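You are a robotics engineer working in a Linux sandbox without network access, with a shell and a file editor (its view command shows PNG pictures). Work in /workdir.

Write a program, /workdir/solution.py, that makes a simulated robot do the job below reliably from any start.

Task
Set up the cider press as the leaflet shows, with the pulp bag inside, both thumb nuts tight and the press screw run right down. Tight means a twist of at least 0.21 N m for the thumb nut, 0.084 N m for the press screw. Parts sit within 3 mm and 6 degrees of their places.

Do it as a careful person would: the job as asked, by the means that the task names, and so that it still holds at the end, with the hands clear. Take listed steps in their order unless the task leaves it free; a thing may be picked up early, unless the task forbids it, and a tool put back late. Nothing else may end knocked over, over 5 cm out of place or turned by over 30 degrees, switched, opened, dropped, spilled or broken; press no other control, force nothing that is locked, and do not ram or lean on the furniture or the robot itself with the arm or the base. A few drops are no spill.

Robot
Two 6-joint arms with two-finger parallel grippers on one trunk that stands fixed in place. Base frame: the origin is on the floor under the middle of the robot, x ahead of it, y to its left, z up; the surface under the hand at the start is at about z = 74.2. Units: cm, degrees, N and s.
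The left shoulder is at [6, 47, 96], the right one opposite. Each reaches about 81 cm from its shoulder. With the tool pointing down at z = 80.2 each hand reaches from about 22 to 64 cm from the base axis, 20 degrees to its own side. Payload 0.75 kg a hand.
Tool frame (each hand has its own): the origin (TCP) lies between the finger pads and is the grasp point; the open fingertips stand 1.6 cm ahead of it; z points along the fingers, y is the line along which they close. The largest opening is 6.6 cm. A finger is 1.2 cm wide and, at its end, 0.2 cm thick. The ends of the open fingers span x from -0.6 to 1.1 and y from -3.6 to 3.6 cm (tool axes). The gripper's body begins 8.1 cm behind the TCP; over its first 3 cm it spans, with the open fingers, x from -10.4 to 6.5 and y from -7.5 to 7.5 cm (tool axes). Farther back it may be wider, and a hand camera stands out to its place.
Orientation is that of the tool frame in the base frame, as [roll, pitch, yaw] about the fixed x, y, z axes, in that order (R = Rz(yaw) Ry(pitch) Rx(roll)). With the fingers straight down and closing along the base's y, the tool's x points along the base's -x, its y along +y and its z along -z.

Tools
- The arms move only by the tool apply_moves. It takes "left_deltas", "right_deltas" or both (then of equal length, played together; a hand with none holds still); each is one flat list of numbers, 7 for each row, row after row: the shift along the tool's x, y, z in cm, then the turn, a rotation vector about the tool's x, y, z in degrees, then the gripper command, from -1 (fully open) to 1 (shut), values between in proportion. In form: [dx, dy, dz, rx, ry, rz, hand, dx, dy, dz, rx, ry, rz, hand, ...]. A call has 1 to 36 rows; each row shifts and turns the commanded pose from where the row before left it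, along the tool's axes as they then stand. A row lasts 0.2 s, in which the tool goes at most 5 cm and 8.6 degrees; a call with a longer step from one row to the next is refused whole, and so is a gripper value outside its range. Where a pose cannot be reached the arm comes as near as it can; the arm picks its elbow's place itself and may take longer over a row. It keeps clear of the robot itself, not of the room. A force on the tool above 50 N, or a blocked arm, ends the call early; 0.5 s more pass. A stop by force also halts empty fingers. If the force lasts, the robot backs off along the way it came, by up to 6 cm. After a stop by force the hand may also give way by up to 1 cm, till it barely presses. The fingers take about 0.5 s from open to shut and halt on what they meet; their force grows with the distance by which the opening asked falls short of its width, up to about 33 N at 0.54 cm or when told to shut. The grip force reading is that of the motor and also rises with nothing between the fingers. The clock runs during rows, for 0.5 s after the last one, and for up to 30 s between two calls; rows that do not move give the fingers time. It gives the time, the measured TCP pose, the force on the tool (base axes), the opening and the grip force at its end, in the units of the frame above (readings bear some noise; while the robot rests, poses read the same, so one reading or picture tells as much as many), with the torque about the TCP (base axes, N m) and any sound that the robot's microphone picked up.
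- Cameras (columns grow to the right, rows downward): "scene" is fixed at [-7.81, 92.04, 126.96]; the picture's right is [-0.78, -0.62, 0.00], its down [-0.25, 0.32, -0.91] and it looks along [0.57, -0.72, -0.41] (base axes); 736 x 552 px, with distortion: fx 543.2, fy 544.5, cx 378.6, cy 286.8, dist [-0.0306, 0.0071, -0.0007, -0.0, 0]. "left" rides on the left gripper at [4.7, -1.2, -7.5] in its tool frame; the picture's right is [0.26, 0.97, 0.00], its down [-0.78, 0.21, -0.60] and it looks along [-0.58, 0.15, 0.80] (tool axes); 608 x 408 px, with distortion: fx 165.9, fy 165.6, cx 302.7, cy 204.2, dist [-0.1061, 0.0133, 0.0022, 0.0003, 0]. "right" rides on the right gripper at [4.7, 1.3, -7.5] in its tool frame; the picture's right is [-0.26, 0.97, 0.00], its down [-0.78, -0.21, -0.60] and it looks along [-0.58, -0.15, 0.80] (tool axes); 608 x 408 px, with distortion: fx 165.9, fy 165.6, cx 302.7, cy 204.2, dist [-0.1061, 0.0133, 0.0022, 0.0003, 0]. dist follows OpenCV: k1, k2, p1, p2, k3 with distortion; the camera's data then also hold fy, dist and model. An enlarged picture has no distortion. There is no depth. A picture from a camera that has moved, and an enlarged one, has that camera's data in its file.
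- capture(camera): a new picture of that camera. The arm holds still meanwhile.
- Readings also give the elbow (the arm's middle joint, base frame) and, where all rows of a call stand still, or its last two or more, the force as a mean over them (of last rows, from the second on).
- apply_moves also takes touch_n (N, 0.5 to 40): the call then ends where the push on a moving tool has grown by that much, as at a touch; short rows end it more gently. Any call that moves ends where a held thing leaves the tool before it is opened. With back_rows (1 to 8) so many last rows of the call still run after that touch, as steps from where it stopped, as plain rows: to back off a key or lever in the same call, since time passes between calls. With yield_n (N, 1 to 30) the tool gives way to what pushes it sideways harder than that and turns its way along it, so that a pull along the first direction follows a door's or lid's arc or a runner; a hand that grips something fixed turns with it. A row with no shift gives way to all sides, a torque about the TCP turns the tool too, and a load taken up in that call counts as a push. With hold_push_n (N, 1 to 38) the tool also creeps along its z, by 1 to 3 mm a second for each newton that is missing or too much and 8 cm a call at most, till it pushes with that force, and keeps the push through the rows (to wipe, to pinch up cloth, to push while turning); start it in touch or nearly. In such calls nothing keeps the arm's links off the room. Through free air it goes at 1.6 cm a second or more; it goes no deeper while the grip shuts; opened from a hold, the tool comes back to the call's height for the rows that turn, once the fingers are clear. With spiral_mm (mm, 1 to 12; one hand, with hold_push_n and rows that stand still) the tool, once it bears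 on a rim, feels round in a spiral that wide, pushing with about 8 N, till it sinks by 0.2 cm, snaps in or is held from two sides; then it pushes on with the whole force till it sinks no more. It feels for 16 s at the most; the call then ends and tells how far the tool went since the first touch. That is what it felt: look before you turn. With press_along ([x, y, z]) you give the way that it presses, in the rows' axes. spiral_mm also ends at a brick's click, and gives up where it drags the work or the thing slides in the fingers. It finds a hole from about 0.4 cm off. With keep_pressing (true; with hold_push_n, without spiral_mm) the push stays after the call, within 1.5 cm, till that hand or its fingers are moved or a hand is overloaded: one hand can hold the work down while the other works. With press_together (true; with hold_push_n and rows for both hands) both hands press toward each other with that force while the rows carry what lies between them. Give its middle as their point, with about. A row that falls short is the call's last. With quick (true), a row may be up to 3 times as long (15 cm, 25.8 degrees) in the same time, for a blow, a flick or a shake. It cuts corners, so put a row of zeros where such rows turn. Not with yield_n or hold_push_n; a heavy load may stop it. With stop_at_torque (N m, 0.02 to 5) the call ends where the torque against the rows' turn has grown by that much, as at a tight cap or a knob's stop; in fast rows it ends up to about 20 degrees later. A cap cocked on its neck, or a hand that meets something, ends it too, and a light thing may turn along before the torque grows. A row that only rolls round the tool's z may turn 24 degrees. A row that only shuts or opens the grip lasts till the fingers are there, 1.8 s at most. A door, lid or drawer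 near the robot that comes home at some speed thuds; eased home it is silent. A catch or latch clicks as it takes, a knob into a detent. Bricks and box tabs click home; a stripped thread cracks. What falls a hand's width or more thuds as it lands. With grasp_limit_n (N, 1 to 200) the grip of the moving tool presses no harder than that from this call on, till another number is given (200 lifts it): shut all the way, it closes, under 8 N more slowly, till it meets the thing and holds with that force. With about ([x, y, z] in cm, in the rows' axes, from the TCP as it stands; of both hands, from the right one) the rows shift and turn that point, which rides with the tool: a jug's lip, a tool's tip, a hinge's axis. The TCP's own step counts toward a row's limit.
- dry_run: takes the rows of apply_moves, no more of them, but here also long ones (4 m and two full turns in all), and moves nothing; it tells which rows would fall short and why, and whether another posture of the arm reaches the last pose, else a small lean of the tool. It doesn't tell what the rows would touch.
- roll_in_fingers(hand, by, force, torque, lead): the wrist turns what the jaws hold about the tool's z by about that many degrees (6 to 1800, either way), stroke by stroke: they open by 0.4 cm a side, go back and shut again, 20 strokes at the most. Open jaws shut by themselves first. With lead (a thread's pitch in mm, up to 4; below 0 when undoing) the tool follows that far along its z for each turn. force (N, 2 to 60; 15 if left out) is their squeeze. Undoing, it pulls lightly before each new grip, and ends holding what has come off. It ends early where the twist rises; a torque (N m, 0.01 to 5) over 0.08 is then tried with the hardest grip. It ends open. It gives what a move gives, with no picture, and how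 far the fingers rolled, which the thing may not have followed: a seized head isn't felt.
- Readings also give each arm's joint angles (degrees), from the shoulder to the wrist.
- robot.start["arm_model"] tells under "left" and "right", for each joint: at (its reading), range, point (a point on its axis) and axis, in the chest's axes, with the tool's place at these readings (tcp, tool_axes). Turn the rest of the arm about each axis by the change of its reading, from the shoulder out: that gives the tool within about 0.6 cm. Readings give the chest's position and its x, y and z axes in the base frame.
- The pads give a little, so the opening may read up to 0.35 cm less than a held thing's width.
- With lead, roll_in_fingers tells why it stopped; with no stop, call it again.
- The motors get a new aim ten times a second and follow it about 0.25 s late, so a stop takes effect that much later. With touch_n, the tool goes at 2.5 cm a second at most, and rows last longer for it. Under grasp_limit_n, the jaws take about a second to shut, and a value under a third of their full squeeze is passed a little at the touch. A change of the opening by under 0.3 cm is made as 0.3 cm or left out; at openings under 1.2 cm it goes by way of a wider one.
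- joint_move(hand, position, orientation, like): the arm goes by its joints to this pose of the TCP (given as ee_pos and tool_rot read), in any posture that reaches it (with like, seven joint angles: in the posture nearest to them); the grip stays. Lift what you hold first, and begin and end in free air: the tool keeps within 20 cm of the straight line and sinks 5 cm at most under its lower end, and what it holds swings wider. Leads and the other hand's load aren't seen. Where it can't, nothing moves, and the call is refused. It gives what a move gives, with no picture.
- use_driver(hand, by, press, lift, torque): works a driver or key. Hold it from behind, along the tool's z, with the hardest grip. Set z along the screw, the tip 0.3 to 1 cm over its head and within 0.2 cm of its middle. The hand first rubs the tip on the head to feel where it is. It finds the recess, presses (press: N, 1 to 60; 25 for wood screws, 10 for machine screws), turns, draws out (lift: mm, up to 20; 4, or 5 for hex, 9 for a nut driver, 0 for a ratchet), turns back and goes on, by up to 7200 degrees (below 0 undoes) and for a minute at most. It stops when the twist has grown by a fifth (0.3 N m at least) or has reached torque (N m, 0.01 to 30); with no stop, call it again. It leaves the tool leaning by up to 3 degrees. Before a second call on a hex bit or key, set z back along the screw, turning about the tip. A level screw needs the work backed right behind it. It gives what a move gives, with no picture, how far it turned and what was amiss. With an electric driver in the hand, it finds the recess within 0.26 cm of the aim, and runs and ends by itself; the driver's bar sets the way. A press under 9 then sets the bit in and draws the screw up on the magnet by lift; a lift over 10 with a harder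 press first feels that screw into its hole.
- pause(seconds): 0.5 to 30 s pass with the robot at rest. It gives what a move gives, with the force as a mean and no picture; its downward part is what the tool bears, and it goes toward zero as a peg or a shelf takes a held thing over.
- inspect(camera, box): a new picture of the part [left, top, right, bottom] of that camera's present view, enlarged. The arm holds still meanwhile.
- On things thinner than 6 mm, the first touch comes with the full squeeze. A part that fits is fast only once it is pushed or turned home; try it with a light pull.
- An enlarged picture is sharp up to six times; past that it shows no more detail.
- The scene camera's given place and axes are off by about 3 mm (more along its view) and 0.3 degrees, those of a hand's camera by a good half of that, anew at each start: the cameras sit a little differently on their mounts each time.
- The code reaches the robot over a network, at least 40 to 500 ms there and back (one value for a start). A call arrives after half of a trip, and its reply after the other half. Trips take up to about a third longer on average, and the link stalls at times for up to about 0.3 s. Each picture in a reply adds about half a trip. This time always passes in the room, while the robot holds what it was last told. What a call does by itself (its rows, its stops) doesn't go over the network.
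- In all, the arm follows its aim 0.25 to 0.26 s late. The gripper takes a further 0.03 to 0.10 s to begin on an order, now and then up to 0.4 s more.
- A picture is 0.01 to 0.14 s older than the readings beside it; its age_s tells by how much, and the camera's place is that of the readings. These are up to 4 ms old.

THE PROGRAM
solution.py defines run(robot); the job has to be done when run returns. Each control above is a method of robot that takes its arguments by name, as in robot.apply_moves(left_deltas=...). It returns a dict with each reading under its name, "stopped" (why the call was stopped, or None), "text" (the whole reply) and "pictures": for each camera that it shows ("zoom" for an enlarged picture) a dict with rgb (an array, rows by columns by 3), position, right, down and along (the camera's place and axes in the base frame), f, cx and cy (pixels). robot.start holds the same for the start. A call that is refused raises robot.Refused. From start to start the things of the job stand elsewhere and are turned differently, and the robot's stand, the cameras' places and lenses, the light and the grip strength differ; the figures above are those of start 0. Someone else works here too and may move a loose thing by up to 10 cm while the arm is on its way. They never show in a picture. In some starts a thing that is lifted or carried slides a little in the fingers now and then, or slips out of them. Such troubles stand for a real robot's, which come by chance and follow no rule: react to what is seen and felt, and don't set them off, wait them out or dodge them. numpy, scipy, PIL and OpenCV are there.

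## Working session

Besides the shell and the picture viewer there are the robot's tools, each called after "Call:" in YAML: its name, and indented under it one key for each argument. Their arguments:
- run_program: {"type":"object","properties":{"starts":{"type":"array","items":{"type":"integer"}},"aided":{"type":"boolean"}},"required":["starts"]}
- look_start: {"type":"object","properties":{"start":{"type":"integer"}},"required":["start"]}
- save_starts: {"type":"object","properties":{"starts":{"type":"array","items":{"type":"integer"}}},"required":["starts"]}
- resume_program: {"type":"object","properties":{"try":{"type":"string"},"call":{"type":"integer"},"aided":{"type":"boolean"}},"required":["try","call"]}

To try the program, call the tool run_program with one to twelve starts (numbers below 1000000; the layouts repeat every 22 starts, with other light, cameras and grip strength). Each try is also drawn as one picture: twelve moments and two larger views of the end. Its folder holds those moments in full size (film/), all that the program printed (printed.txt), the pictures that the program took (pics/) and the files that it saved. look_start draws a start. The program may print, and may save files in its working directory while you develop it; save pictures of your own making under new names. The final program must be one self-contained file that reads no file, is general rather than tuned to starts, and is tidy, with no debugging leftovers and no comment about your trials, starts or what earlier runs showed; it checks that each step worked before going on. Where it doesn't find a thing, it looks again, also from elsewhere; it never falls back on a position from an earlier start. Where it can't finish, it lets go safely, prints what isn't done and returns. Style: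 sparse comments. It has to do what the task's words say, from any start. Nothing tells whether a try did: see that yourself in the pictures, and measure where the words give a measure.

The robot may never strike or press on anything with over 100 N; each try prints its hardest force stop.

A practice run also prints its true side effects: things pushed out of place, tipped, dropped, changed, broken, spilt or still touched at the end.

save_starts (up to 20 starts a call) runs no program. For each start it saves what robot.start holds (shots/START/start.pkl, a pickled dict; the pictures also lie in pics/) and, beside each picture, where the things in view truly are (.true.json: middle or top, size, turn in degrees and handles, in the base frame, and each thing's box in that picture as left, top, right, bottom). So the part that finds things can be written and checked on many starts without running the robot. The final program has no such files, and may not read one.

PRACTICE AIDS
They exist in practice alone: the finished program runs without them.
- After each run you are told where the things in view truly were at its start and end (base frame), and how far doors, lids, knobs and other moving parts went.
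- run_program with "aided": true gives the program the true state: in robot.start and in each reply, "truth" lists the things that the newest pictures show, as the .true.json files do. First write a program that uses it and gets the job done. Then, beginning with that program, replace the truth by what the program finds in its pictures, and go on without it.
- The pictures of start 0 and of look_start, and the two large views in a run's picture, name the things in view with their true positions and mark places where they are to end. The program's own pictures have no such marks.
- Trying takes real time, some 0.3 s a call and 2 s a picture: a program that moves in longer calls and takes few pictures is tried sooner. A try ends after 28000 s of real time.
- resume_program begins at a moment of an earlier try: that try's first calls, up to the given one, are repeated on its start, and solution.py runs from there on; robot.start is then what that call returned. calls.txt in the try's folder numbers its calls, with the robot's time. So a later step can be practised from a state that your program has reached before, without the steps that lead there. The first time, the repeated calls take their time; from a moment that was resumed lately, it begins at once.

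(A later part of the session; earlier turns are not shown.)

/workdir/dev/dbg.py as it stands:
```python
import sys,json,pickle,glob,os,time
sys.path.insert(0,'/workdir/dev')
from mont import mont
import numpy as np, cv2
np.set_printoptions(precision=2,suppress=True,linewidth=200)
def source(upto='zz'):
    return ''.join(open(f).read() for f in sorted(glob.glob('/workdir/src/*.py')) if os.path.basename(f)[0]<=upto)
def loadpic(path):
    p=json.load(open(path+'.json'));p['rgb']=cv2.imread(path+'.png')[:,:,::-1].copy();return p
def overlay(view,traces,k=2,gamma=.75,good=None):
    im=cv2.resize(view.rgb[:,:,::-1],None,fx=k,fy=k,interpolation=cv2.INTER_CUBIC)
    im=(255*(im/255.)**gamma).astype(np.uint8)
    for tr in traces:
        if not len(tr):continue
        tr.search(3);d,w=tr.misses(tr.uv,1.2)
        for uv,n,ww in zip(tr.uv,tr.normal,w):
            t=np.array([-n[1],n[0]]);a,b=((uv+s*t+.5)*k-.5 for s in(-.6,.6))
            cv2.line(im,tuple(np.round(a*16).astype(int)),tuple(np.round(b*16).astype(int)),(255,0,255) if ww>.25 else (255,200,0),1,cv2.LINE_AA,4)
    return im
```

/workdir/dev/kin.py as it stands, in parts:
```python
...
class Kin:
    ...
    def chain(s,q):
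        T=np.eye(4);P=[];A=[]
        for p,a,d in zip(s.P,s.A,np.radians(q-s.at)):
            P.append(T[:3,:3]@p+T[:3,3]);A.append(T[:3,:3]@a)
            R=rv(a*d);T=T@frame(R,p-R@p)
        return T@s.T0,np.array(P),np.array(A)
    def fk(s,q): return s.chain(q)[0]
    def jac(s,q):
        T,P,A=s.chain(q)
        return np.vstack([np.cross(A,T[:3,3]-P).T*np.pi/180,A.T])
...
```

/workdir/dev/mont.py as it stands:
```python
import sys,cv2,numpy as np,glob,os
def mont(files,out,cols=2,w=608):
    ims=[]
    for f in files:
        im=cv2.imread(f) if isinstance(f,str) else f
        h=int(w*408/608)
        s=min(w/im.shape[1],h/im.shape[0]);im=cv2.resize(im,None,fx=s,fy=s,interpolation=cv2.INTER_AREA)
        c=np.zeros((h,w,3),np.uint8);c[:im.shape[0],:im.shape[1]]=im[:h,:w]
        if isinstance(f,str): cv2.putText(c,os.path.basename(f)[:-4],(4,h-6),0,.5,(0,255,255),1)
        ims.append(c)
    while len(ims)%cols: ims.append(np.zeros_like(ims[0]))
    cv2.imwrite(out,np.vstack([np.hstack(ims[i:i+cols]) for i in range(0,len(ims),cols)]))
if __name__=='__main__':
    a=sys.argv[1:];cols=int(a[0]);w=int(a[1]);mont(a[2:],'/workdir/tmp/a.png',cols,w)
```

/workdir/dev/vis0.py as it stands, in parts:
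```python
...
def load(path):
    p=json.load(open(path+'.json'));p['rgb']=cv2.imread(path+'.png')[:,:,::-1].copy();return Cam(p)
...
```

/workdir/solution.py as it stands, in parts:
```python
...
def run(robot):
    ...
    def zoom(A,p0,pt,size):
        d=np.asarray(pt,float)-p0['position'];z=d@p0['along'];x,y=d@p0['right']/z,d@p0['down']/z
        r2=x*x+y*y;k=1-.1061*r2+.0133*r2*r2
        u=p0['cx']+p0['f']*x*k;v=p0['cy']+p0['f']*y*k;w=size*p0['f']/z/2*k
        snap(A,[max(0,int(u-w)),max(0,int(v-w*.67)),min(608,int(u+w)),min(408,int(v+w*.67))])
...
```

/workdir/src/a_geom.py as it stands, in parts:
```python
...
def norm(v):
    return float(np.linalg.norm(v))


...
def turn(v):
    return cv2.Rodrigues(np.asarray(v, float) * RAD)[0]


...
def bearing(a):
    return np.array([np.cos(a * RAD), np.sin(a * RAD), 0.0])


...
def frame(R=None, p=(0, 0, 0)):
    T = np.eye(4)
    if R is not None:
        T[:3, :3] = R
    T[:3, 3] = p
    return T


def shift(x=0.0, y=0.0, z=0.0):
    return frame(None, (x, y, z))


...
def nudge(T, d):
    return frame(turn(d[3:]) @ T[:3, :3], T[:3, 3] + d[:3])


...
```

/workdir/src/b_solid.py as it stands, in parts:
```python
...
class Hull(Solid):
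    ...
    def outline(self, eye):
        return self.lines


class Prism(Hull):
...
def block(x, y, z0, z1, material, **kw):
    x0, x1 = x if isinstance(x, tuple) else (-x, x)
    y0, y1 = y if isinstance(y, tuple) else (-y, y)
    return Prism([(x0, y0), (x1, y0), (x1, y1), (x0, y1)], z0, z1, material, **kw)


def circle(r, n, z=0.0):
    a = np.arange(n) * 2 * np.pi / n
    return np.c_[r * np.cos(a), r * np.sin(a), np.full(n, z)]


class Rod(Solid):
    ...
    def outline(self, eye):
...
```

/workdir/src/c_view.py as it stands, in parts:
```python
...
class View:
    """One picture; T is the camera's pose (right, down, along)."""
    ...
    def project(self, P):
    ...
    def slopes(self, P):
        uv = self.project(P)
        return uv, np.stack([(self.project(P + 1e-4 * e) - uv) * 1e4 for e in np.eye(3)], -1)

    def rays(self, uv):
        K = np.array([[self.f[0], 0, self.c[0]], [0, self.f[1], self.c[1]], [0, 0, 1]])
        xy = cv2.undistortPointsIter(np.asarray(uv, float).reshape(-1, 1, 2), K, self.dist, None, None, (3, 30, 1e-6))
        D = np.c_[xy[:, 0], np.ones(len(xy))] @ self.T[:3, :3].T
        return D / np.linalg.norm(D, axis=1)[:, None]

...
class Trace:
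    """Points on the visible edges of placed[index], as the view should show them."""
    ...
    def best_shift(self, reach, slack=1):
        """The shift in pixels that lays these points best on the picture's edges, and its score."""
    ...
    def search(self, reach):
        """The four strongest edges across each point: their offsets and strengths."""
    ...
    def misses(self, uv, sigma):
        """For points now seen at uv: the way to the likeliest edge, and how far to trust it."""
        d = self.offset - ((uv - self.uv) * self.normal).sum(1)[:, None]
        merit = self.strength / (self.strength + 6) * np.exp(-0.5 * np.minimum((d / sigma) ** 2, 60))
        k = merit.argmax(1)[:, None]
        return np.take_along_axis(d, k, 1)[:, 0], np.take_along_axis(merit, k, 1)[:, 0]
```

View /workdir/tmp/a.png

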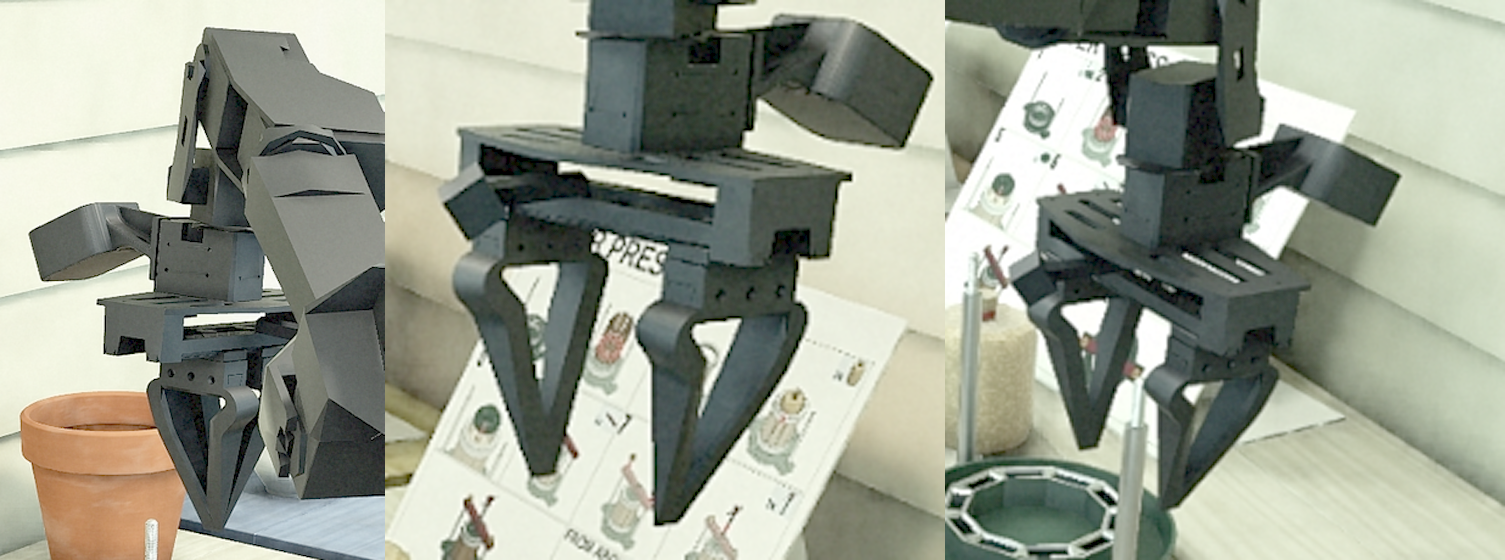

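```bash
cd /workdir; cat > dev/basefit.py <<'EOF'
from dbg import *
exec(source('c'))
def fingers(opening):
    pts=np.array([(-.6,-.1,1.7),(1.0,-.1,1.7),(-.6,.35,1.7),(1.0,.35,1.7),(3,0,-4.6),(3,2.1,-4.6),(3,0,-5.6),(3,2.4,-5.6),(-3,.2,-5.5),(-3,2.6,-5.5),(2.1,.3,-8),(2.1,2.8,-8),(-2,.3,-8),(-2,2.8,-8)])+[0,opening/2,0]
    return [Hull(pts*[1,s,1],UNKNOWN,traced=False) for s in(1,-1)]+[block(3,7.5,-11,-7.95,UNKNOWN,traced=False)]
D0=dict(ro=6.41,ri=4.55,zr=4.73,pr=5.2,pw=1.3,pt=.52,ch=.25,rim=9.3,zrim=4.0,rp=11.2,pr0=.72,zs=15.88,sr=.41,zt=18.72,ex=13.0,ey=2.2,ez=1.5,rl=8.0,sx=1.3,sy=11.0)
def base(D):
    g=type('g',(),D)
    pk=[frame(rz(18+36*k+90),g.pr*bearing(18+36*k)) for k in range(10)]
    inner=lambda m,z0,z1,tr:Prism(circle(g.ri,10)[:,:2],z0,z1,m,traced=tr)
    mouth=[Hull([(a*(g.pw+e),b*(g.pt+e),z) for a in(-1,1) for b in(-1,1) for e,z in((0,g.zr-g.ch),(g.ch*1.2,g.zr+g.ch*.2))],SHINY,T=T,traced=False) for T in pk]
    top=Prism(circle(g.ro,10)[:,:2],g.zr-g.ch,g.zr,SHINY,holes=[inner(DARK,g.zr-1,g.zr+1,False)]+[Hull([(a*(g.pw+e),b*(g.pt+e),z) for a in(-1,1) for b in(-1,1) for e,z in((-.01,g.zr-g.ch-.01),(g.ch*1.1,g.zr+g.ch*.1))],SHINY,T=T,traced=False) for T in pk])
    top.lines=top.lines[:10]+Prism(circle(g.ri,10)[:,:2],0,g.zr,DARK).lines[:10]
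    for T in pk: top.lines+=[at(T,l) for l in block(g.pw,g.pt,0,g.zr-g.ch,HOLE).lines[:4]]
    ring=Prism(circle(g.ro,10)[:,:2],2,g.zr-g.ch,DARK,holes=[inner(DARK,1,g.zr+1,False)],traced=False)
    S=[top,ring,Rod(g.rim,g.zrim-.1,g.zrim,DARK,holes=[Rod(g.rim-.25,0,9,DARK,traced=False)]),Rod(g.rim-.2,1.9,g.zrim-.1,DARK,holes=[Rod(g.rim-.4,2.3,9,DARK,traced=False)],traced=False),Rod(g.rl,0,2,DARK,traced=False),block(g.ex,g.ey,0,g.ez,DARK)]
    S[2].outline=(lambda r,z:lambda eye:[np.r_[circle(r,96,z),circle(r,96,z)[:1]]])(g.rim,g.zrim)
    S.append(block(g.sx,(-g.sy,-9.0),2.1,3.8,UNKNOWN,traced=False))
    for sx in(-1,1):
        S+=[Rod(g.pr0,2.4,g.zs,STEEL,T=shift(sx*g.rp)),Rod(g.sr,g.zs,g.zt,STEEL,T=shift(sx*g.rp)),Rod(1.1,g.ez,2.4,DARK,T=shift(sx*g.rp),traced=False)]
    return S
def toolpose(r,h):return frame(Rotation.from_euler('xyz',r[h+'_tool_rot'],degrees=True).as_matrix(),r[h+'_ee_pos'])
MOUNT={}
def fitcam(v,solids,T,s,mount,op,sched=((6,3),(4,1.5),(3,.8))):
    for reach,sig in sched:
        tr=Trace(v,[(solids,T,s),(fingers(op),v.T@inv(mount),1)],0)
        if len(tr)<20:return None
        tr.search(reach);P=at(T,tr.p*s)
        for it in range(5):
            uv,Jp=v.slopes(P);d,w=tr.misses(uv,sig*(1.5 if it<2 else 1));g=np.einsum('ni,nij->nj',tr.normal,Jp)
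            Jm=-np.c_[g,np.cross(P-v.T[:3,3],g)*RAD]
            H=Jm.T@(Jm*w[:,None])+np.eye(6)*.3
            v.T=nudge(v.T,np.linalg.solve(H,Jm.T@(w*d)))
    d,w=tr.misses(v.project(P),sig)
    return tr,d,w,H
EOF
cat > tmp/f1.py <<'EOF'
import sys; sys.path.insert(0,'/workdir/dev')
from basefit import *
S=base(D0);ims=[]
for run,s in(('005_start5',26.6/26),('005_start4',27.6/26)):
    L=pickle.load(open(f'runs/{run}/log.pkl','rb'));tb=L['start']['truth'][0]
    R=rz(tb['yaw']);T=frame(R,np.r_[tb['centre'][:2],tb['foot_top_z'][0]]+R[:,1]*.72*s)
    t0=time.time();out=[]
    for i,e in enumerate(L['log']):
        if 52<=i<72:continue
        v=View(e['pic']);T0=v.T.copy();h=e['h'];mount=inv(toolpose(e['r'],h))@v.T
        if v.f[0]>200: 
            if not out or out[-1]['i']!=i-1: continue
            v.T=out[-1]['T'].copy()
        else:
            best=None
            for yaw in(-4,0,4):
                v.T=frame(rz(yaw)@T0[:3,:3],T0[:3,3])
                tr=Trace(v,[(S,T,s),(fingers(6.6),v.T@inv(mount),1)],0,3);sh,sc=tr.best_shift(30)
                if best is None or sc>best[0]:best=(sc,sh,tr.uv.mean(0),v.T.copy())
            v.T=best[3];a,b=v.rays([best[2],best[2]+best[1]]);v.T=frame(turn(np.cross(b,a)/RAD)@v.T[:3,:3],v.T[:3,3])
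        o=fitcam(v,S,T,s,mount,6.6)
        if o is None:continue
        tr,d,w,H=o;out.append(dict(i=i,T=v.T.copy(),T0=T0,mount=mount,q=np.array(e['r'][h+'_joint angles'])[[0,1,3,4,5,6]],h=h,H=H,good=(w>.25).mean(),zoom=v.f[0]>200))
        if i in(0,1,2,3,75,76) and run[-1]=='5':
            im=overlay(v,[Trace(v,[(S,T,s),(fingers(6.6),v.T@inv(mount),1)],0)])
            if v.f[0]<200:
                c=(tr.uv.mean(0)*2).astype(int);y=max(0,c[1]-150);x=max(0,c[0]-220);im=cv2.resize(im[y:y+300,x:x+440],None,fx=2,fy=2)
            ims.append(im)
    print(time.time()-t0,np.array([o['good'] for o in out]))
    pickle.dump((out,T,s),open(f'tmp/{run}.pkl','wb'))
mont(ims[:4],'tmp/a.png',2,750)
EOF
python3 tmp/f1.py
```

```text
31.587000131607056 [0.78 0.73 0.86 0.6  0.76 0.52 0.69 0.67 0.78 0.66 0.77 0.68 0.83 0.73 0.78 0.66 0.74 0.58 0.7  0.75 0.78 0.65 0.79 0.73 0.87 0.8  0.86 0.71 0.62 0.85 0.89 0.79 0.86 0.85 0.82 0.9  0.85 0.68 0.88
 0.87 0.82 0.83 0.85 0.82 0.89 0.73 0.86 0.78 0.89 0.71 0.77 0.83 0.73 0.66 0.75 0.64 0.66 0.6  0.79 0.65 0.68 0.61 0.74 0.63 0.66 0.62 0.74 0.67 0.76 0.63 0.75 0.72 0.78 0.67 0.72 0.61 0.77 0.75
 0.72 0.8  0.73 0.67 0.72 0.74 0.76 0.68 0.7  0.75 0.71 0.73 0.73 0.73 0.71 0.77 0.71 0.74 0.61 0.68 0.69 0.59 0.64 0.68 0.78 0.75]
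34.324164628982544 [0.74 0.73 0.61 0.46 0.62 0.69 0.74 0.64 0.65 0.66 0.78 0.53 0.77 0.5  0.59 0.55 0.76 0.56 0.73 0.55 0.75 0.64 0.69 0.58 0.64 0.64 0.62 0.69 0.69 0.69 0.78 0.63 0.61 0.7  0.76 0.76 0.75 0.77 0.71
 0.59 0.64 0.68 0.71 0.79 0.69 0.75 0.74 0.69 0.65 0.7  0.75 0.77 0.77 0.76 0.84 0.71 0.81 0.66 0.79 0.63 0.88 0.57 0.78 0.67 0.8  0.72 0.76 0.65 0.83 0.68 0.8  0.62 0.78 0.56 0.82 0.67 0.84 0.85
 0.76 0.81 0.78 0.84 0.82 0.86 0.83 0.82 0.79 0.83 0.74 0.86 0.8  0.79 0.84 0.71 0.78 0.82 0.85 0.83 0.83 0.81 0.82 0.89 0.78 0.82]
```

View /workdir/tmp/a.png

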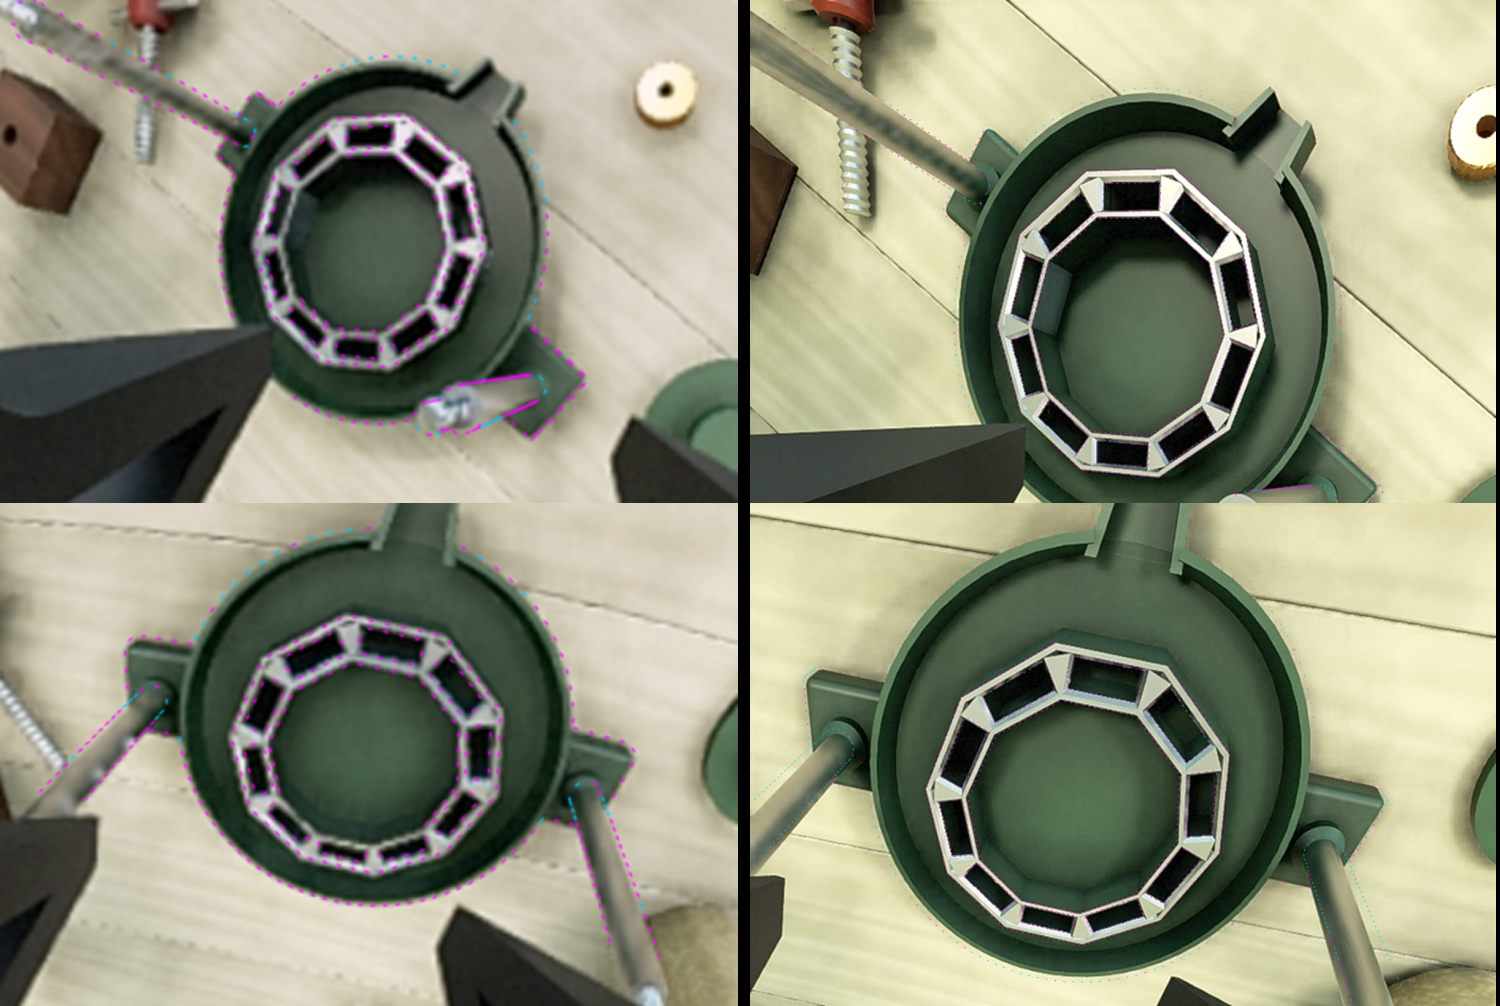

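```bash
cd /workdir; cat >> dev/basefit.py <<'EOF'
def allpts(solids,local_eye,f,spacing,counts=None):
    out=[];cs=[];k=0
    for solid in [s for top in solids for s in (top,*top.holes) if s.traced]:
        for line in solid.outline(at(solid.back,local_eye)):
            line=at(solid.T,line);run=np.r_[0,np.cumsum(np.linalg.norm(np.diff(line,axis=0),axis=1))]
            depth=max(np.linalg.norm(line-local_eye,axis=1).mean(),4)
            n=int(np.clip(run[-1]*f/depth/spacing,1,40 if len(line)==2 else 120)) if counts is None else counts[k]
            k+=1;cs.append(n);s=(np.arange(n)+.5)/n*run[-1]
            out.append(np.stack([np.interp(s,run,line[:,j]) for j in range(3)],1))
    return np.concatenate(out),cs
from scipy.spatial import cKDTree
def bundle(model,D,free,views,rounds=4,sig0=2.5,prior=.5,wz=None):
    """views: dict(v,T,s,occ(list of placed), pri(6 sigmas))"""
    D=dict(D)
    for rd in range(rounds):
        S=model(D);Sp=[model({**D,k:D[k]+.01}) for k in free]
        Hs=np.eye(len(free))/prior**2;bs=np.zeros(len(free));keep=[];good=[];rms=[]
        for e in views:
            v,T,s=e['v'],e['T'],e['s'];sig=max(.8,sig0*.6**rd)*(1 if v.f[0]>200 else .7)
            tr=Trace(v,[(S,T,s)]+(e['occ'](v) if 'occ' in e else []),0);tr.search(int(3*sig)+1)
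            le=at(inv(T),v.T[:3,3])/s;A,cs=allpts(S,le,v.f[0],4.0);idx=cKDTree(A).query(tr.p)[1]
            P=at(T,tr.p*s);uv,Jp=v.slopes(P);d,w=tr.misses(uv,sig);g=np.einsum('ni,nij->nj',tr.normal,Jp)
            Jc=-np.c_[g,np.cross(P-v.T[:3,3],g)*RAD]
            Jd=np.stack([(((allpts(Q,le,v.f[0],4.,cs)[0]-A)[idx]*s/.01)@T[:3,:3].T*g).sum(1) for Q in Sp],1)
            good.append((w>.25).mean());rms.append(np.sqrt((w*d*d).sum()/w.sum()))
            Hc=Jc.T@(Jc*w[:,None])+np.diag(e.get('pri',[.3]*6));B=Jc.T@(Jd*w[:,None]);bc=Jc.T@(w*d);Hi=np.linalg.inv(Hc)
            Hs+=Jd.T@(Jd*w[:,None])-B.T@Hi@B;bs+=Jd.T@(w*d)-B.T@Hi@bc;keep.append((Hi,B,bc))
        dx=np.linalg.solve(Hs,bs)
        for k,x in zip(free,dx):D[k]+=x
        for e,(Hi,B,bc) in zip(views,keep):e['v'].T=nudge(e['v'].T,Hi@(bc-B@dx))
        print(rd,'good %.2f rms %.2f'%(np.mean(good),np.mean(rms)),{k:round(float(D[k]),3) for k in free})
    return D
EOF
cat > tmp/f2.py <<'EOF'
import sys; sys.path.insert(0,'/workdir/dev')
from basefit import *
views=[]
D=dict(D0,rim=9.17,rp=11.0)
for run in('005_start5','005_start4'):
    L=pickle.load(open(f'runs/{run}/log.pkl','rb'));out,T,s=pickle.load(open(f'tmp/{run}.pkl','rb'))
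    for o in out:
        if o['zoom'] and o['i']%4==1:
            v=View(L['log'][o['i']]['pic']);v.T=o['T'];fitcam(v,base(D),T,s,o['mount'],6.6)
            views.append(dict(v=v,T=T,s=s,occ=lambda v,m=o['mount']:[(fingers(6.6),v.T@inv(m),1)]))
v=View(loadpic('runs/002_start0/pics/007_zoom'));T=frame(rz(-90.82),[60.81,5.58,73.84]);views+=[dict(v=v,T=T,s=25.4/26)]
for run,n in(('005_start5','273'),('005_start4',sorted(glob.glob('runs/005_start4/pics/*zoom.png'))[-7][-12:-9])):
    out,T,s=pickle.load(open(f'tmp/{run}.pkl','rb'));v=View(loadpic(f'runs/{run}/pics/{n}_zoom'))
    tr=Trace(v,[(base(D),T,s)],0);sh,sc=tr.best_shift(40,2);a,b=v.rays([tr.uv.mean(0),tr.uv.mean(0)+sh]);v.T=frame(turn(np.cross(b,a)/RAD)@v.T[:3,:3],v.T[:3,3]);views+=[dict(v=v,T=T,s=s)]
print(len(views))
D=bundle(base,D,[k for k in D if k not in('zt','ex','rl','sx','sy')],views,8,4)
pickle.dump(D,open('tmp/baseD.pkl','wb'))
S=base(D)
mont([overlay(e['v'],[Trace(e['v'],[(S,e['T'],e['s'])],0)],1) for e in views[-4:]],'tmp/a.png',2,800)
EOF
python3 tmp/f2.py
```

```text
27
0 good 0.97 rms 1.31 {'ro': 6.45, 'ri': 4.653, 'zr': 4.772, 'pr': 5.269, 'pw': 1.311, 'pt': 0.532, 'ch': 0.231, 'rim': 9.207, 'zrim': 3.971, 'rp': 11.046, 'pr0': 0.678, 'zs': 15.927, 'sr': 0.382, 'ey': 2.222, 'ez': 1.566}
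1 good 0.97 rms 0.68 {'ro': 6.481, 'ri': 4.68, 'zr': 4.767, 'pr': 5.302, 'pw': 1.31, 'pt': 0.529, 'ch': 0.236, 'rim': 9.252, 'zrim': 3.965, 'rp': 11.085, 'pr0': 0.674, 'zs': 15.961, 'sr': 0.383, 'ey': 2.244, 'ez': 1.604}
2 good 0.95 rms 0.52 {'ro': 6.503, 'ri': 4.696, 'zr': 4.754, 'pr': 5.32, 'pw': 1.305, 'pt': 0.526, 'ch': 0.234, 'rim': 9.28, 'zrim': 3.957, 'rp': 11.114, 'pr0': 0.676, 'zs': 15.969, 'sr': 0.387, 'ey': 2.256, 'ez': 1.623}
3 good 0.91 rms 0.38 {'ro': 6.51, 'ri': 4.7, 'zr': 4.754, 'pr': 5.324, 'pw': 1.3, 'pt': 0.522, 'ch': 0.229, 'rim': 9.286, 'zrim': 3.961, 'rp': 11.123, 'pr0': 0.677, 'zs': 15.98, 'sr': 0.388, 'ey': 2.259, 'ez': 1.637}
4 good 0.90 rms 0.34 {'ro': 6.512, 'ri': 4.702, 'zr': 4.759, 'pr': 5.325, 'pw': 1.296, 'pt': 0.52, 'ch': 0.224, 'rim': 9.29, 'zrim': 3.967, 'rp': 11.128, 'pr0': 0.677, 'zs': 15.989, 'sr': 0.389, 'ey': 2.258, 'ez': 1.65}
5 good 0.90 rms 0.33 {'ro': 6.514, 'ri': 4.703, 'zr': 4.761, 'pr': 5.326, 'pw': 1.295, 'pt': 0.518, 'ch': 0.221, 'rim': 9.292, 'zrim': 3.97, 'rp': 11.13, 'pr0': 0.677, 'zs': 15.993, 'sr': 0.389, 'ey': 2.258, 'ez': 1.657}
6 good 0.90 rms 0.33 {'ro': 6.515, 'ri': 4.704, 'zr': 4.762, 'pr': 5.327, 'pw': 1.294, 'pt': 0.517, 'ch': 0.219, 'rim': 9.292, 'zrim': 3.971, 'rp': 11.132, 'pr0': 0.677, 'zs': 15.994, 'sr': 0.389, 'ey': 2.257, 'ez': 1.66}
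7 good 0.90 rms 0.33 {'ro': 6.515, 'ri': 4.704, 'zr': 4.762, 'pr': 5.327, 'pw': 1.293, 'pt': 0.517, 'ch': 0.218, 'rim': 9.293, 'zrim': 3.972, 'rp': 11.133, 'pr0': 0.677, 'zs': 15.995, 'sr': 0.389, 'ey': 2.257, 'ez': 1.662}
```

View /workdir/tmp/a.png

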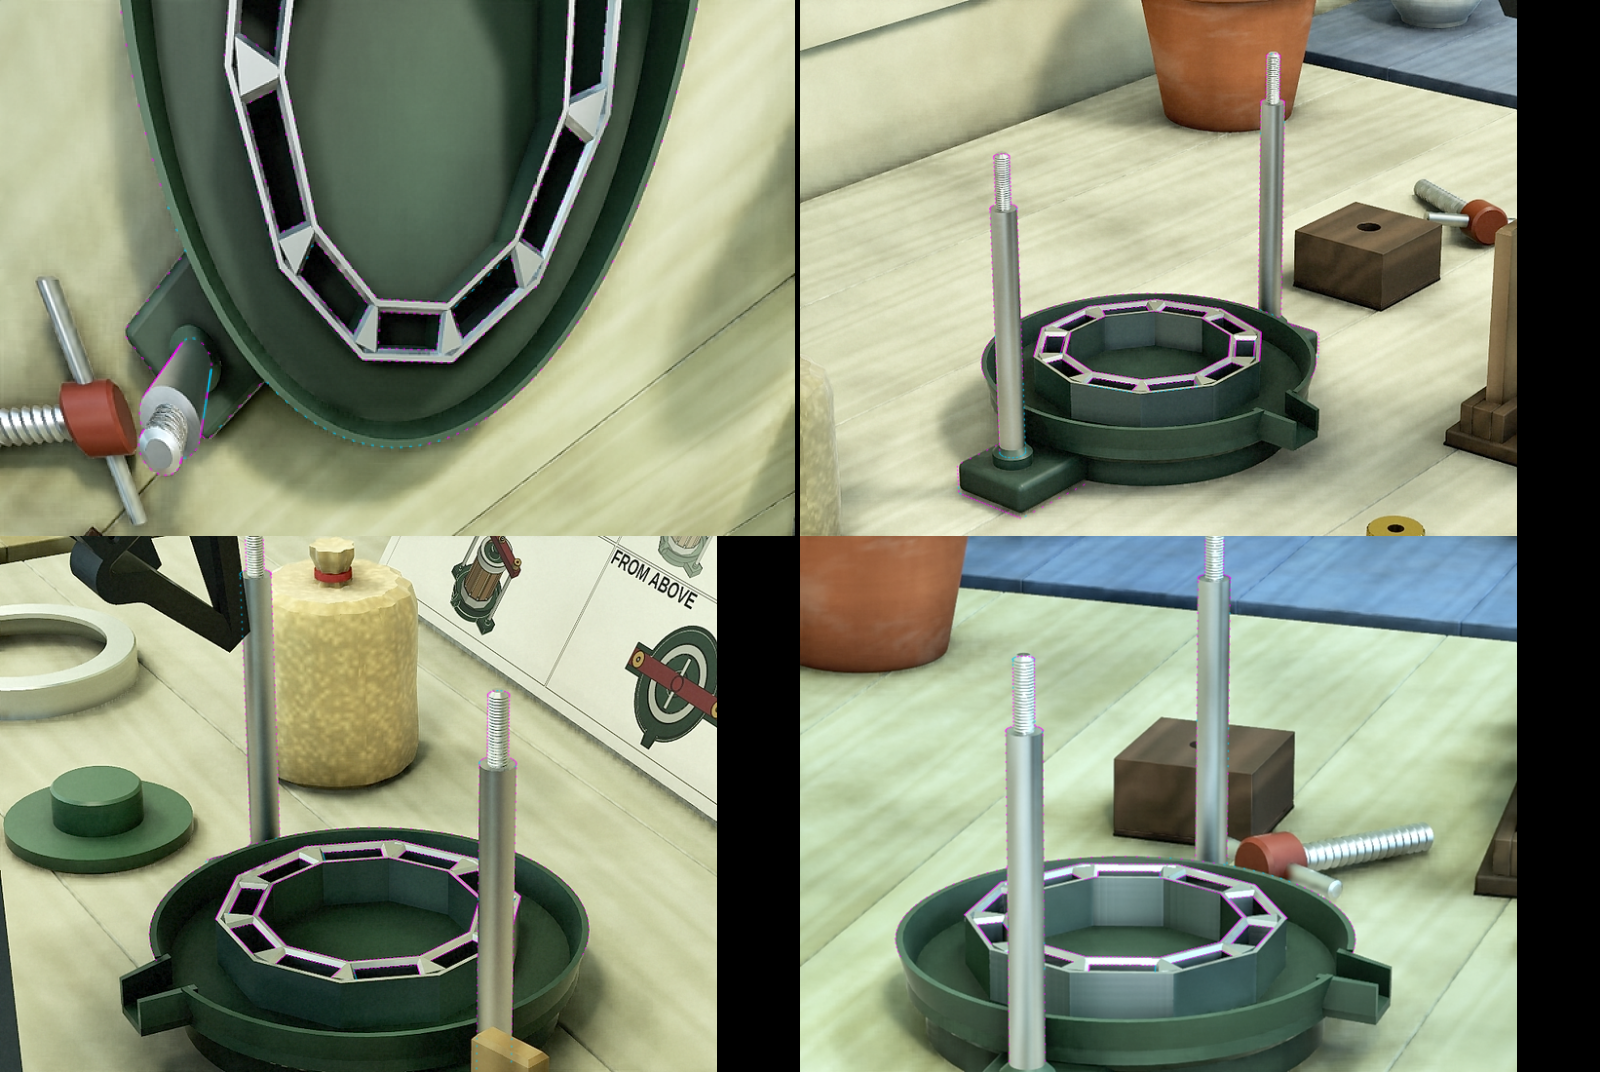

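```bash
cd /workdir; cat > tmp/f3.py <<'EOF'
import sys; sys.path.insert(0,'/workdir/dev')
from basefit import *
D=pickle.load(open('tmp/baseD.pkl','rb'));S=base(D)
for run in('005_start5','005_start4'):
    L=pickle.load(open(f'runs/{run}/log.pkl','rb'));out,T,s=pickle.load(open(f'tmp/{run}.pkl','rb'))
    for o in out:
        v=View(L['log'][o['i']]['pic']);v.T=o['T'];tr,d,w,H=fitcam(v,S,T,s,o['mount'],6.6,((6,3),(4,1.5),(3,1),(3,.7)));o.update(T=v.T.copy(),H=H,good=(w>.25).mean())
    pickle.dump((out,T,s),open(f'tmp/{run}b.pkl','wb'))
    g=np.array([gap(a['T'],b['T']) for a,b in zip(out[:-1],out[1:]) if b['zoom']]);print('wide vs zoom',g.mean(0),g.std(0))
EOF
python3 tmp/f3.py
cat > tmp/f4.py <<'EOF'
import sys; sys.path.insert(0,'/workdir/dev')
from basefit import *
import kin
import matplotlib
EOF
python3 tmp/f4.py 2>&1 | tail -1
cat > tmp/f4.py <<'EOF'
import sys; sys.path.insert(0,'/workdir/dev')
from basefit import *
import kin
for run in('005_start5','005_start4'):
    L=pickle.load(open(f'runs/{run}/log.pkl','rb'));out,T,s=pickle.load(open(f'tmp/{run}b.pkl','rb'))
    for h in('left','right'):
        K=kin.Kin(L['start'],h);O=[o for o in out if o['h']==h and not o['zoom']]
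        E=[];prev=None
        for o in O:
            A=o['T0']@inv(o['mount']);B=o['T']@inv(o['mount']);q=o['q'];dq=np.linalg.solve(K.jac(q),gap(A,B))
            E.append(np.r_[gap(A,B),dq])
            if run[-1]=='5' and h=='left' and len(E)<25:print(q,dq,np.sign(q-prev) if prev is not None else '')
            prev=q
        E=np.array(E);print(run,h,'mean',E.mean(0),'\n   std',E.std(0))
EOF
python3 tmp/f4.py
```

```text
wide vs zoom [ 0.07 -0.   -0.13 -0.04  0.07  0.  ] [0.1  0.09 0.1  0.18 0.16 0.15]
wide vs zoom [ 0.1   0.02 -0.17 -0.05  0.08 -0.23] [0.14 0.11 0.14 0.25 0.28 0.29]
ModuleNotFoundError: No module named 'matplotlib'
[31.5 21.1 81.5 25.2 72.1 47.4] [-1.71 -0.22 -0.47  2.56  2.7  -6.12] 
[59.3 27.1 69.6 -8.  65.7 53.6] [-1.77 -0.25 -1.11  3.29  3.12 -6.64] [ 1.  1. -1. -1. -1.  1.]
[32.  28.8 58.8 13.8 70.6 21.8] [-1.61  0.73 -2.09  2.76  3.35 -5.94] [-1.  1. -1.  1.  1. -1.]
[37.  32.9 56.9  8.  80.2 86.7] [-1.47  0.15 -1.41  2.66  3.17 -5.92] [ 1.  1. -1. -1.  1.  1.]
[ 56.3  12.   96.1 -34.5  29.9   3.9] [-2.07 -0.49 -0.85  5.42  1.95 -8.55] [ 1. -1.  1. -1. -1. -1.]
[37.2 29.8 57.4  7.4 73.1 -4. ] [-1.64  0.76 -2.34  2.79  3.41 -6.05] [-1.  1. -1.  1.  1. -1.]
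[ 62.   25.4  70.7  -0.6  75.  -39.8] [-1.9   0.12 -1.76  3.09  3.31 -6.37] [ 1. -1.  1. -1.  1. -1.]
[46.5 16.2 75.2 -8.7 80.4 89.7] [-1.53 -0.26 -1.02  2.62  2.86 -6.08] [-1. -1.  1. -1.  1.  1.]
[47.1 34.5 56.3 -9.7 76.3 33.2] [-1.55  0.1  -1.44  2.71  2.86 -6.29] [ 1.  1. -1. -1. -1. -1.]
[ 48.4  36.7  48.8   4.1  77.8 -88.2] [-1.6   1.18 -3.5   3.02  4.08 -5.85] [ 1.  1. -1.  1.  1. -1.]
[48.3 28.6 66.3  9.  59.1 74.5] [-1.64 -0.39 -0.39  3.3   2.69 -6.49] [-1. -1.  1.  1. -1.  1.]
[ 59.8  30.3  58.9   0.9  81.6 -58.1] [-1.87  0.1  -1.77  3.11  3.18 -6.35] [ 1.  1. -1. -1.  1. -1.]
[ 58.3   8.8  92.6  -4.9  58.8 -51.2] [-1.92 -0.13 -1.31  3.3   2.82 -6.61] [-1. -1.  1. -1. -1.  1.]
[ 53.   22.7  66.1   3.2  81.3 -80. ] [-2.04  0.72 -2.71  3.25  3.79 -6.4 ] [-1.  1. -1.  1.  1. -1.]
[ 60.5  13.2  86.3 -11.3  54.2  64.5] [-2.01 -0.18 -1.38  3.92  3.36 -7.1 ] [ 1. -1.  1. -1. -1.  1.]
[43.9 31.1 55.7  8.  65.3 -9.4] [-1.47  0.85 -2.83  2.62  3.95 -5.76] [-1.  1. -1.  1.  1. -1.]
[32.2 32.6 49.4  3.2 77.7 77.2] [-1.8   1.19 -2.65  3.45  3.54 -6.44] [-1.  1. -1. -1.  1.  1.]
[46.3 19.7 78.  -2.5 73.8 57.8] [-1.73 -0.16 -1.11  2.74  3.08 -6.37] [ 1. -1.  1. -1. -1. -1.]
[ 65.7   0.7 117.2 -56.4  36.8  30. ] [-1.61 -0.83 -0.35  2.96  2.01 -6.06] [ 1. -1.  1. -1. -1. -1.]
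[54.  21.3 69.5 -7.4 93.7 87. ] [-1.99 -0.43 -1.04  2.75  3.01 -6.72] [-1.  1. -1.  1.  1.  1.]
[ 49.8   0.  103.4  10.7  48.7 -35.4] [-2.21 -0.26 -0.81  3.69  2.82 -6.91] [-1. -1.  1.  1. -1. -1.]
[ 60.3   8.1 105.2 -35.4  37.9  51.5] [-1.59 -0.68 -0.28  3.12  2.11 -6.45] [ 1.  1.  1. -1. -1.  1.]
[60.3 30.7 65.2 -9.5 60.8 30.3] [-1.81 -0.48 -0.6   3.45  2.48 -6.67] [ 0.  1. -1.  1.  1. -1.]
[ 62.7   5.4  94.6 -29.5  69.5  52.4] [-1.84 -1.01 -0.07  2.71  1.91 -6.32] [ 1. -1.  1. -1.  1.  1.]
005_start5 left mean [ 0.22  0.85  0.49  0.74  1.66 -3.57 -1.76 -0.05 -1.26  3.09  2.93 -6.39] 
   std [0.24 0.24 0.21 1.38 0.99 1.26 0.2  0.56 0.87 0.53 0.58 0.52]
005_start5 right mean [ 0.01 -0.55  0.14 -2.13  0.6   1.02 -0.28  0.58 -1.66 -0.33  3.3  -1.34] 
   std [0.24 0.15 0.19 0.65 0.55 0.72 0.35 0.68 1.13 0.56 0.74 0.53]
005_start4 left mean [-0.61 -0.27  0.95 -4.45  2.03  6.42  0.23 -1.93  1.67  1.45 -1.83  7.49] 
   std [0.3  0.26 0.25 1.27 0.94 1.87 0.52 0.84 1.64 1.13 1.44 2.05]
005_start4 right mean [ 0.12 -0.09 -0.06 -1.89 -0.79 -0.06  0.54  0.72 -1.2  -2.1   1.37  0.74] 
   std [0.13 0.13 0.17 0.29 0.39 0.34 0.19 0.43 0.89 0.29 0.65 0.44]
```

```bash
cd /workdir; cat > tmp/f5.py <<'EOF'
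import sys; sys.path.insert(0,'/workdir/dev')
from basefit import *
import kin
from scipy.optimize import least_squares
def torque(K,q):
    T,P,A=K.chain(q);W=P[4];pts=[((P[1]+P[2])/2,.8,1),((P[2]+W)/2,1.0,2),(W+8*T[:3,2]-1*T[:3,0],.9,5)]
    return np.array([sum(m*9.8*np.cross(p-P[j],-UP)@A[j]/100 for p,m,k in pts if j<=k) for j in range(6)])
for run in('005_start5','005_start4'):
    L=pickle.load(open(f'runs/{run}/log.pkl','rb'));out,T,s=pickle.load(open(f'tmp/{run}b.pkl','rb'))
    for h in('left','right'):
        K=kin.Kin(L['start'],h);O=[o for o in out if o['h']==h and not o['zoom']]
        prev=None
        for o in O:
            o['tau']=torque(K,o['q']);o['sg']=np.sign(o['q']-prev) if prev is not None else np.zeros(6);prev=o['q'];o['Fi']=inv(K.fk(o['q']))
            C=np.linalg.inv(o['H'])*1.0;o['W']=np.linalg.cholesky(np.linalg.inv(C+np.diag([.02]*3+[.03]*3)**2)).T
        def pred(x,o):
            dq=x[:6]+x[6:12]*o['tau']+x[12:18]*o['sg']+x[18:24]*np.tanh(o['tau']/.05)
            return K.fk(o['q']+dq)@o['Fi']@o['T0']@nudge(np.eye(4),x[24:30])
        def meas(x,o):
            M=inv(T)@o['T'];M[:3,3]*=1+x[34]/100
            return nudge(T,np.r_[x[30:33],0,0,x[33]])@M
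        for name,use in(('off',[]),('off+flex',[1]),('off+flex+dir',[1,2]),('all',[1,2,3])):
            pri=np.r_[[4]*6,[.5 if 1 in use else 1e-4]*6,[.5 if 2 in use else 1e-4]*6,[.5 if 3 in use else 1e-4]*6,[.15]*3,[.2]*3,.15,.15,.1,.5,1]
            f=lambda x:np.r_[np.concatenate([o['W']@gap(pred(x,o),meas(x,o)) for o in O]),x/pri]
            r=least_squares(f,np.zeros(35),loss='soft_l1',max_nfev=8,x_scale=pri);x=r.x
            E=np.array([np.r_[at(pred(x,o)@inv(meas(x,o)),T[:3,3]+4*UP)-T[:3,3]-4*UP,gap(pred(x,o),meas(x,o))[3:]] for o in O])
            print(run,h,name,'cost %.0f'%r.cost,'mad',1.48*np.median(np.abs(E),0))
        print('   off',x[:6],'flex',x[6:12],'\n   dir',x[12:18],'gsign',x[18:24],'\n   mount',x[24:30],'base',x[30:])
EOF
python3 tmp/f5.py
```

```text
005_start5 left off cost 233 mad [0.05 0.04 0.21 0.16 0.41 0.14]
005_start5 left off+flex cost 754 mad [0.15 0.23 0.15 0.4  1.35 0.85]
005_start5 left off+flex+dir cost 819 mad [0.19 0.19 0.16 0.43 1.48 1.01]
005_start5 left all cost 842 mad [0.18 0.21 0.16 0.42 1.49 1.04]
   off [-0.85 -0.44  0.03  1.44  1.77 -4.41] flex [ 0.   -0.03  0.   -0.01  0.01  0.  ] 
   dir [-0.03  0.02 -0.02 -0.   -0.    0.01] gsign [-0.   -0.01  0.   -0.02  0.03 -0.  ] 
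   mount [ 0.01  0.01  0.   -0.    0.    0.01] base [-0.   -0.   -0.    0.04 -0.03]
005_start5 right off cost 170 mad [0.05 0.06 0.13 0.32 0.17 0.17]
005_start5 right off+flex cost 168 mad [0.05 0.09 0.14 0.34 0.16 0.21]
005_start5 right off+flex+dir cost 167 mad [0.04 0.07 0.14 0.37 0.16 0.19]
005_start5 right all cost 168 mad [0.03 0.09 0.13 0.36 0.18 0.19]
   off [-0.53  1.07 -0.39 -0.04  2.55 -1.54] flex [-0.   -0.08 -0.1  -0.07 -0.01  0.  ] 
   dir [-0.01  0.02 -0.    0.   -0.03  0.02] gsign [ 0.    0.02 -0.01 -0.    0.01  0.05] 
   mount [ 0.13  0.04  0.02 -0.04  0.08  0.03] base [-0.04 -0.03 -0.01 -0.15 -0.27]
005_start4 left off cost 809 mad [0.23 0.29 0.28 0.37 0.81 1.07]
005_start4 left off+flex cost 799 mad [0.22 0.21 0.37 0.34 0.75 1.08]
005_start4 left off+flex+dir cost 824 mad [0.2  0.26 0.47 0.29 0.81 1.11]
005_start4 left all cost 1144 mad [0.36 0.32 0.21 1.1  1.18 0.6 ]
   off [-0.81 -0.6   0.07  2.93 -1.15  6.25] flex [ 0.   -0.05  0.01  0.02 -0.    0.  ] 
   dir [ 0.1   0.02 -0.01 -0.04 -0.01 -0.01] gsign [ 0.   -0.01  0.    0.07 -0.02  0.01] 
   mount [-0.01  0.   -0.01  0.    0.   -0.02] base [ 0.01 -0.   -0.   -0.05 -0.06]
005_start4 right off cost 161 mad [0.06 0.05 0.07 0.27 0.3  0.18]
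005_start4 right off+flex cost 215 mad [0.05 0.09 0.04 0.38 0.37 0.15]
005_start4 right off+flex+dir cost 252 mad [0.06 0.12 0.13 0.44 0.32 0.18]
005_start4 right all cost 159 mad [0.04 0.07 0.06 0.28 0.27 0.14]
   off [ 0.52  0.61 -0.23 -2.11  0.69  0.72] flex [-0.   -0.03 -0.03 -0.   -0.   -0.  ] 
   dir [ 0.    0.    0.   -0.01  0.   -0.02] gsign [ 0.    0.01 -0.   -0.02  0.   -0.  ] 
   mount [ 0.03 -0.01 -0.01  0.02  0.02  0.02] base [-0.01 -0.01 -0.   -0.03 -0.05]
```

```bash
cd /workdir; python3 - <<'EOF'
s=open('tmp/f5.py').read()
s=s.replace("r=least_squares(f,np.zeros(35),loss='soft_l1',max_nfev=8,x_scale=pri);x=r.x","""x=np.zeros(35)
            for it in range(10):
                r0=f(x)
                if it<4:Jm=np.stack([(f(x+1e-4*e)-r0)*1e4 for e in np.eye(35)],1)
                m=(r0[:-35].reshape(-1,6)**2).mean(1);w=np.r_[np.repeat(1/(1+m/np.median(m)/2),6) if it>1 else np.ones(len(m)*6),np.ones(35)]
                x-=np.linalg.solve(Jm.T@(Jm*w[:,None]),Jm.T@(w*r0))""").replace("'cost %.0f'%r.cost","'med %.2f'%np.median(m),(m>10).sum()")
open('tmp/f5.py','w').write(s)
EOF
python3 tmp/f5.py
```

```text
005_start5 left off med 0.81 0 mad [0.03 0.03 0.05 0.27 0.19 0.16]
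005_start5 left off+flex med 0.77 0 mad [0.03 0.04 0.05 0.27 0.18 0.16]
005_start5 left off+flex+dir med 0.78 0 mad [0.02 0.03 0.06 0.27 0.19 0.16]
005_start5 left all med 0.76 0 mad [0.02 0.04 0.06 0.25 0.17 0.14]
   off [-1.13 -0.28 -0.39  2.31  2.37 -4.83] flex [ 0.    0.02  0.   -0.09 -0.08  0.  ] 
   dir [ 0.    0.01  0.01 -0.01 -0.    0.01] gsign [ 0.   -0.   -0.01  0.    0.01 -0.14] 
   mount [ 0.23  0.14 -0.07 -0.03  0.04 -0.  ] base [-0.21  0.15  0.01  0.71 -0.65]
005_start5 right off med 1.22 2 mad [0.04 0.06 0.09 0.19 0.22 0.15]
005_start5 right off+flex med 1.09 2 mad [0.04 0.06 0.08 0.17 0.23 0.15]
005_start5 right off+flex+dir med 1.10 2 mad [0.04 0.06 0.07 0.15 0.22 0.12]
005_start5 right all med 1.10 2 mad [0.04 0.06 0.07 0.15 0.22 0.13]
   off [-0.56  0.4   0.76 -0.04  2.42 -1.56] flex [ 0.   -0.02 -0.24 -0.25  0.02 -0.02] 
   dir [-0.01  0.01 -0.01 -0.02 -0.01  0.05] gsign [0.   0.01 0.01 0.02 0.02 0.01] 
   mount [ 0.18  0.05 -0.1  -0.19  0.03 -0.03] base [-0.23 -0.3  -0.05 -0.12 -0.75]
005_start4 left off med 0.93 2 mad [0.04 0.04 0.07 0.22 0.26 0.19]
005_start4 left off+flex med 0.92 2 mad [0.03 0.04 0.09 0.23 0.24 0.19]
005_start4 left off+flex+dir med 0.91 2 mad [0.03 0.04 0.09 0.2  0.24 0.21]
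005_start4 left all med 0.85 2 mad [0.03 0.04 0.09 0.2  0.26 0.2 ]
   off [-0.16 -0.28 -0.11  1.9  -2.09  6.46] flex [ 0.    0.02  0.09  0.17 -0.27 -0.  ] 
   dir [-0.01  0.01 -0.   -0.04 -0.   -0.02] gsign [ 0.   -0.   -0.   -0.04 -0.07 -0.06] 
   mount [ 0.04  0.11 -0.23 -0.23  0.15  0.07] base [ 0.3  -0.27  0.   -0.7  -1.38]
005_start4 right off med 0.68 0 mad [0.03 0.03 0.04 0.16 0.14 0.14]
005_start4 right off+flex med 0.70 0 mad [0.03 0.03 0.04 0.15 0.14 0.15]
005_start4 right off+flex+dir med 0.54 0 mad [0.03 0.03 0.05 0.15 0.15 0.12]
005_start4 right all med 0.56 0 mad [0.03 0.03 0.05 0.16 0.14 0.12]
   off [ 0.51  0.38  0.92 -2.11  0.43  0.72] flex [ 0.   -0.02 -0.17 -0.28  0.09 -0.01] 
   dir [-0.    0.02  0.   -0.02  0.02 -0.02] gsign [0.   0.01 0.01 0.02 0.11 0.02] 
   mount [ 0.02 -0.1  -0.02 -0.05  0.11  0.07] base [-0.22 -0.24 -0.09  0.01 -0.59]
```

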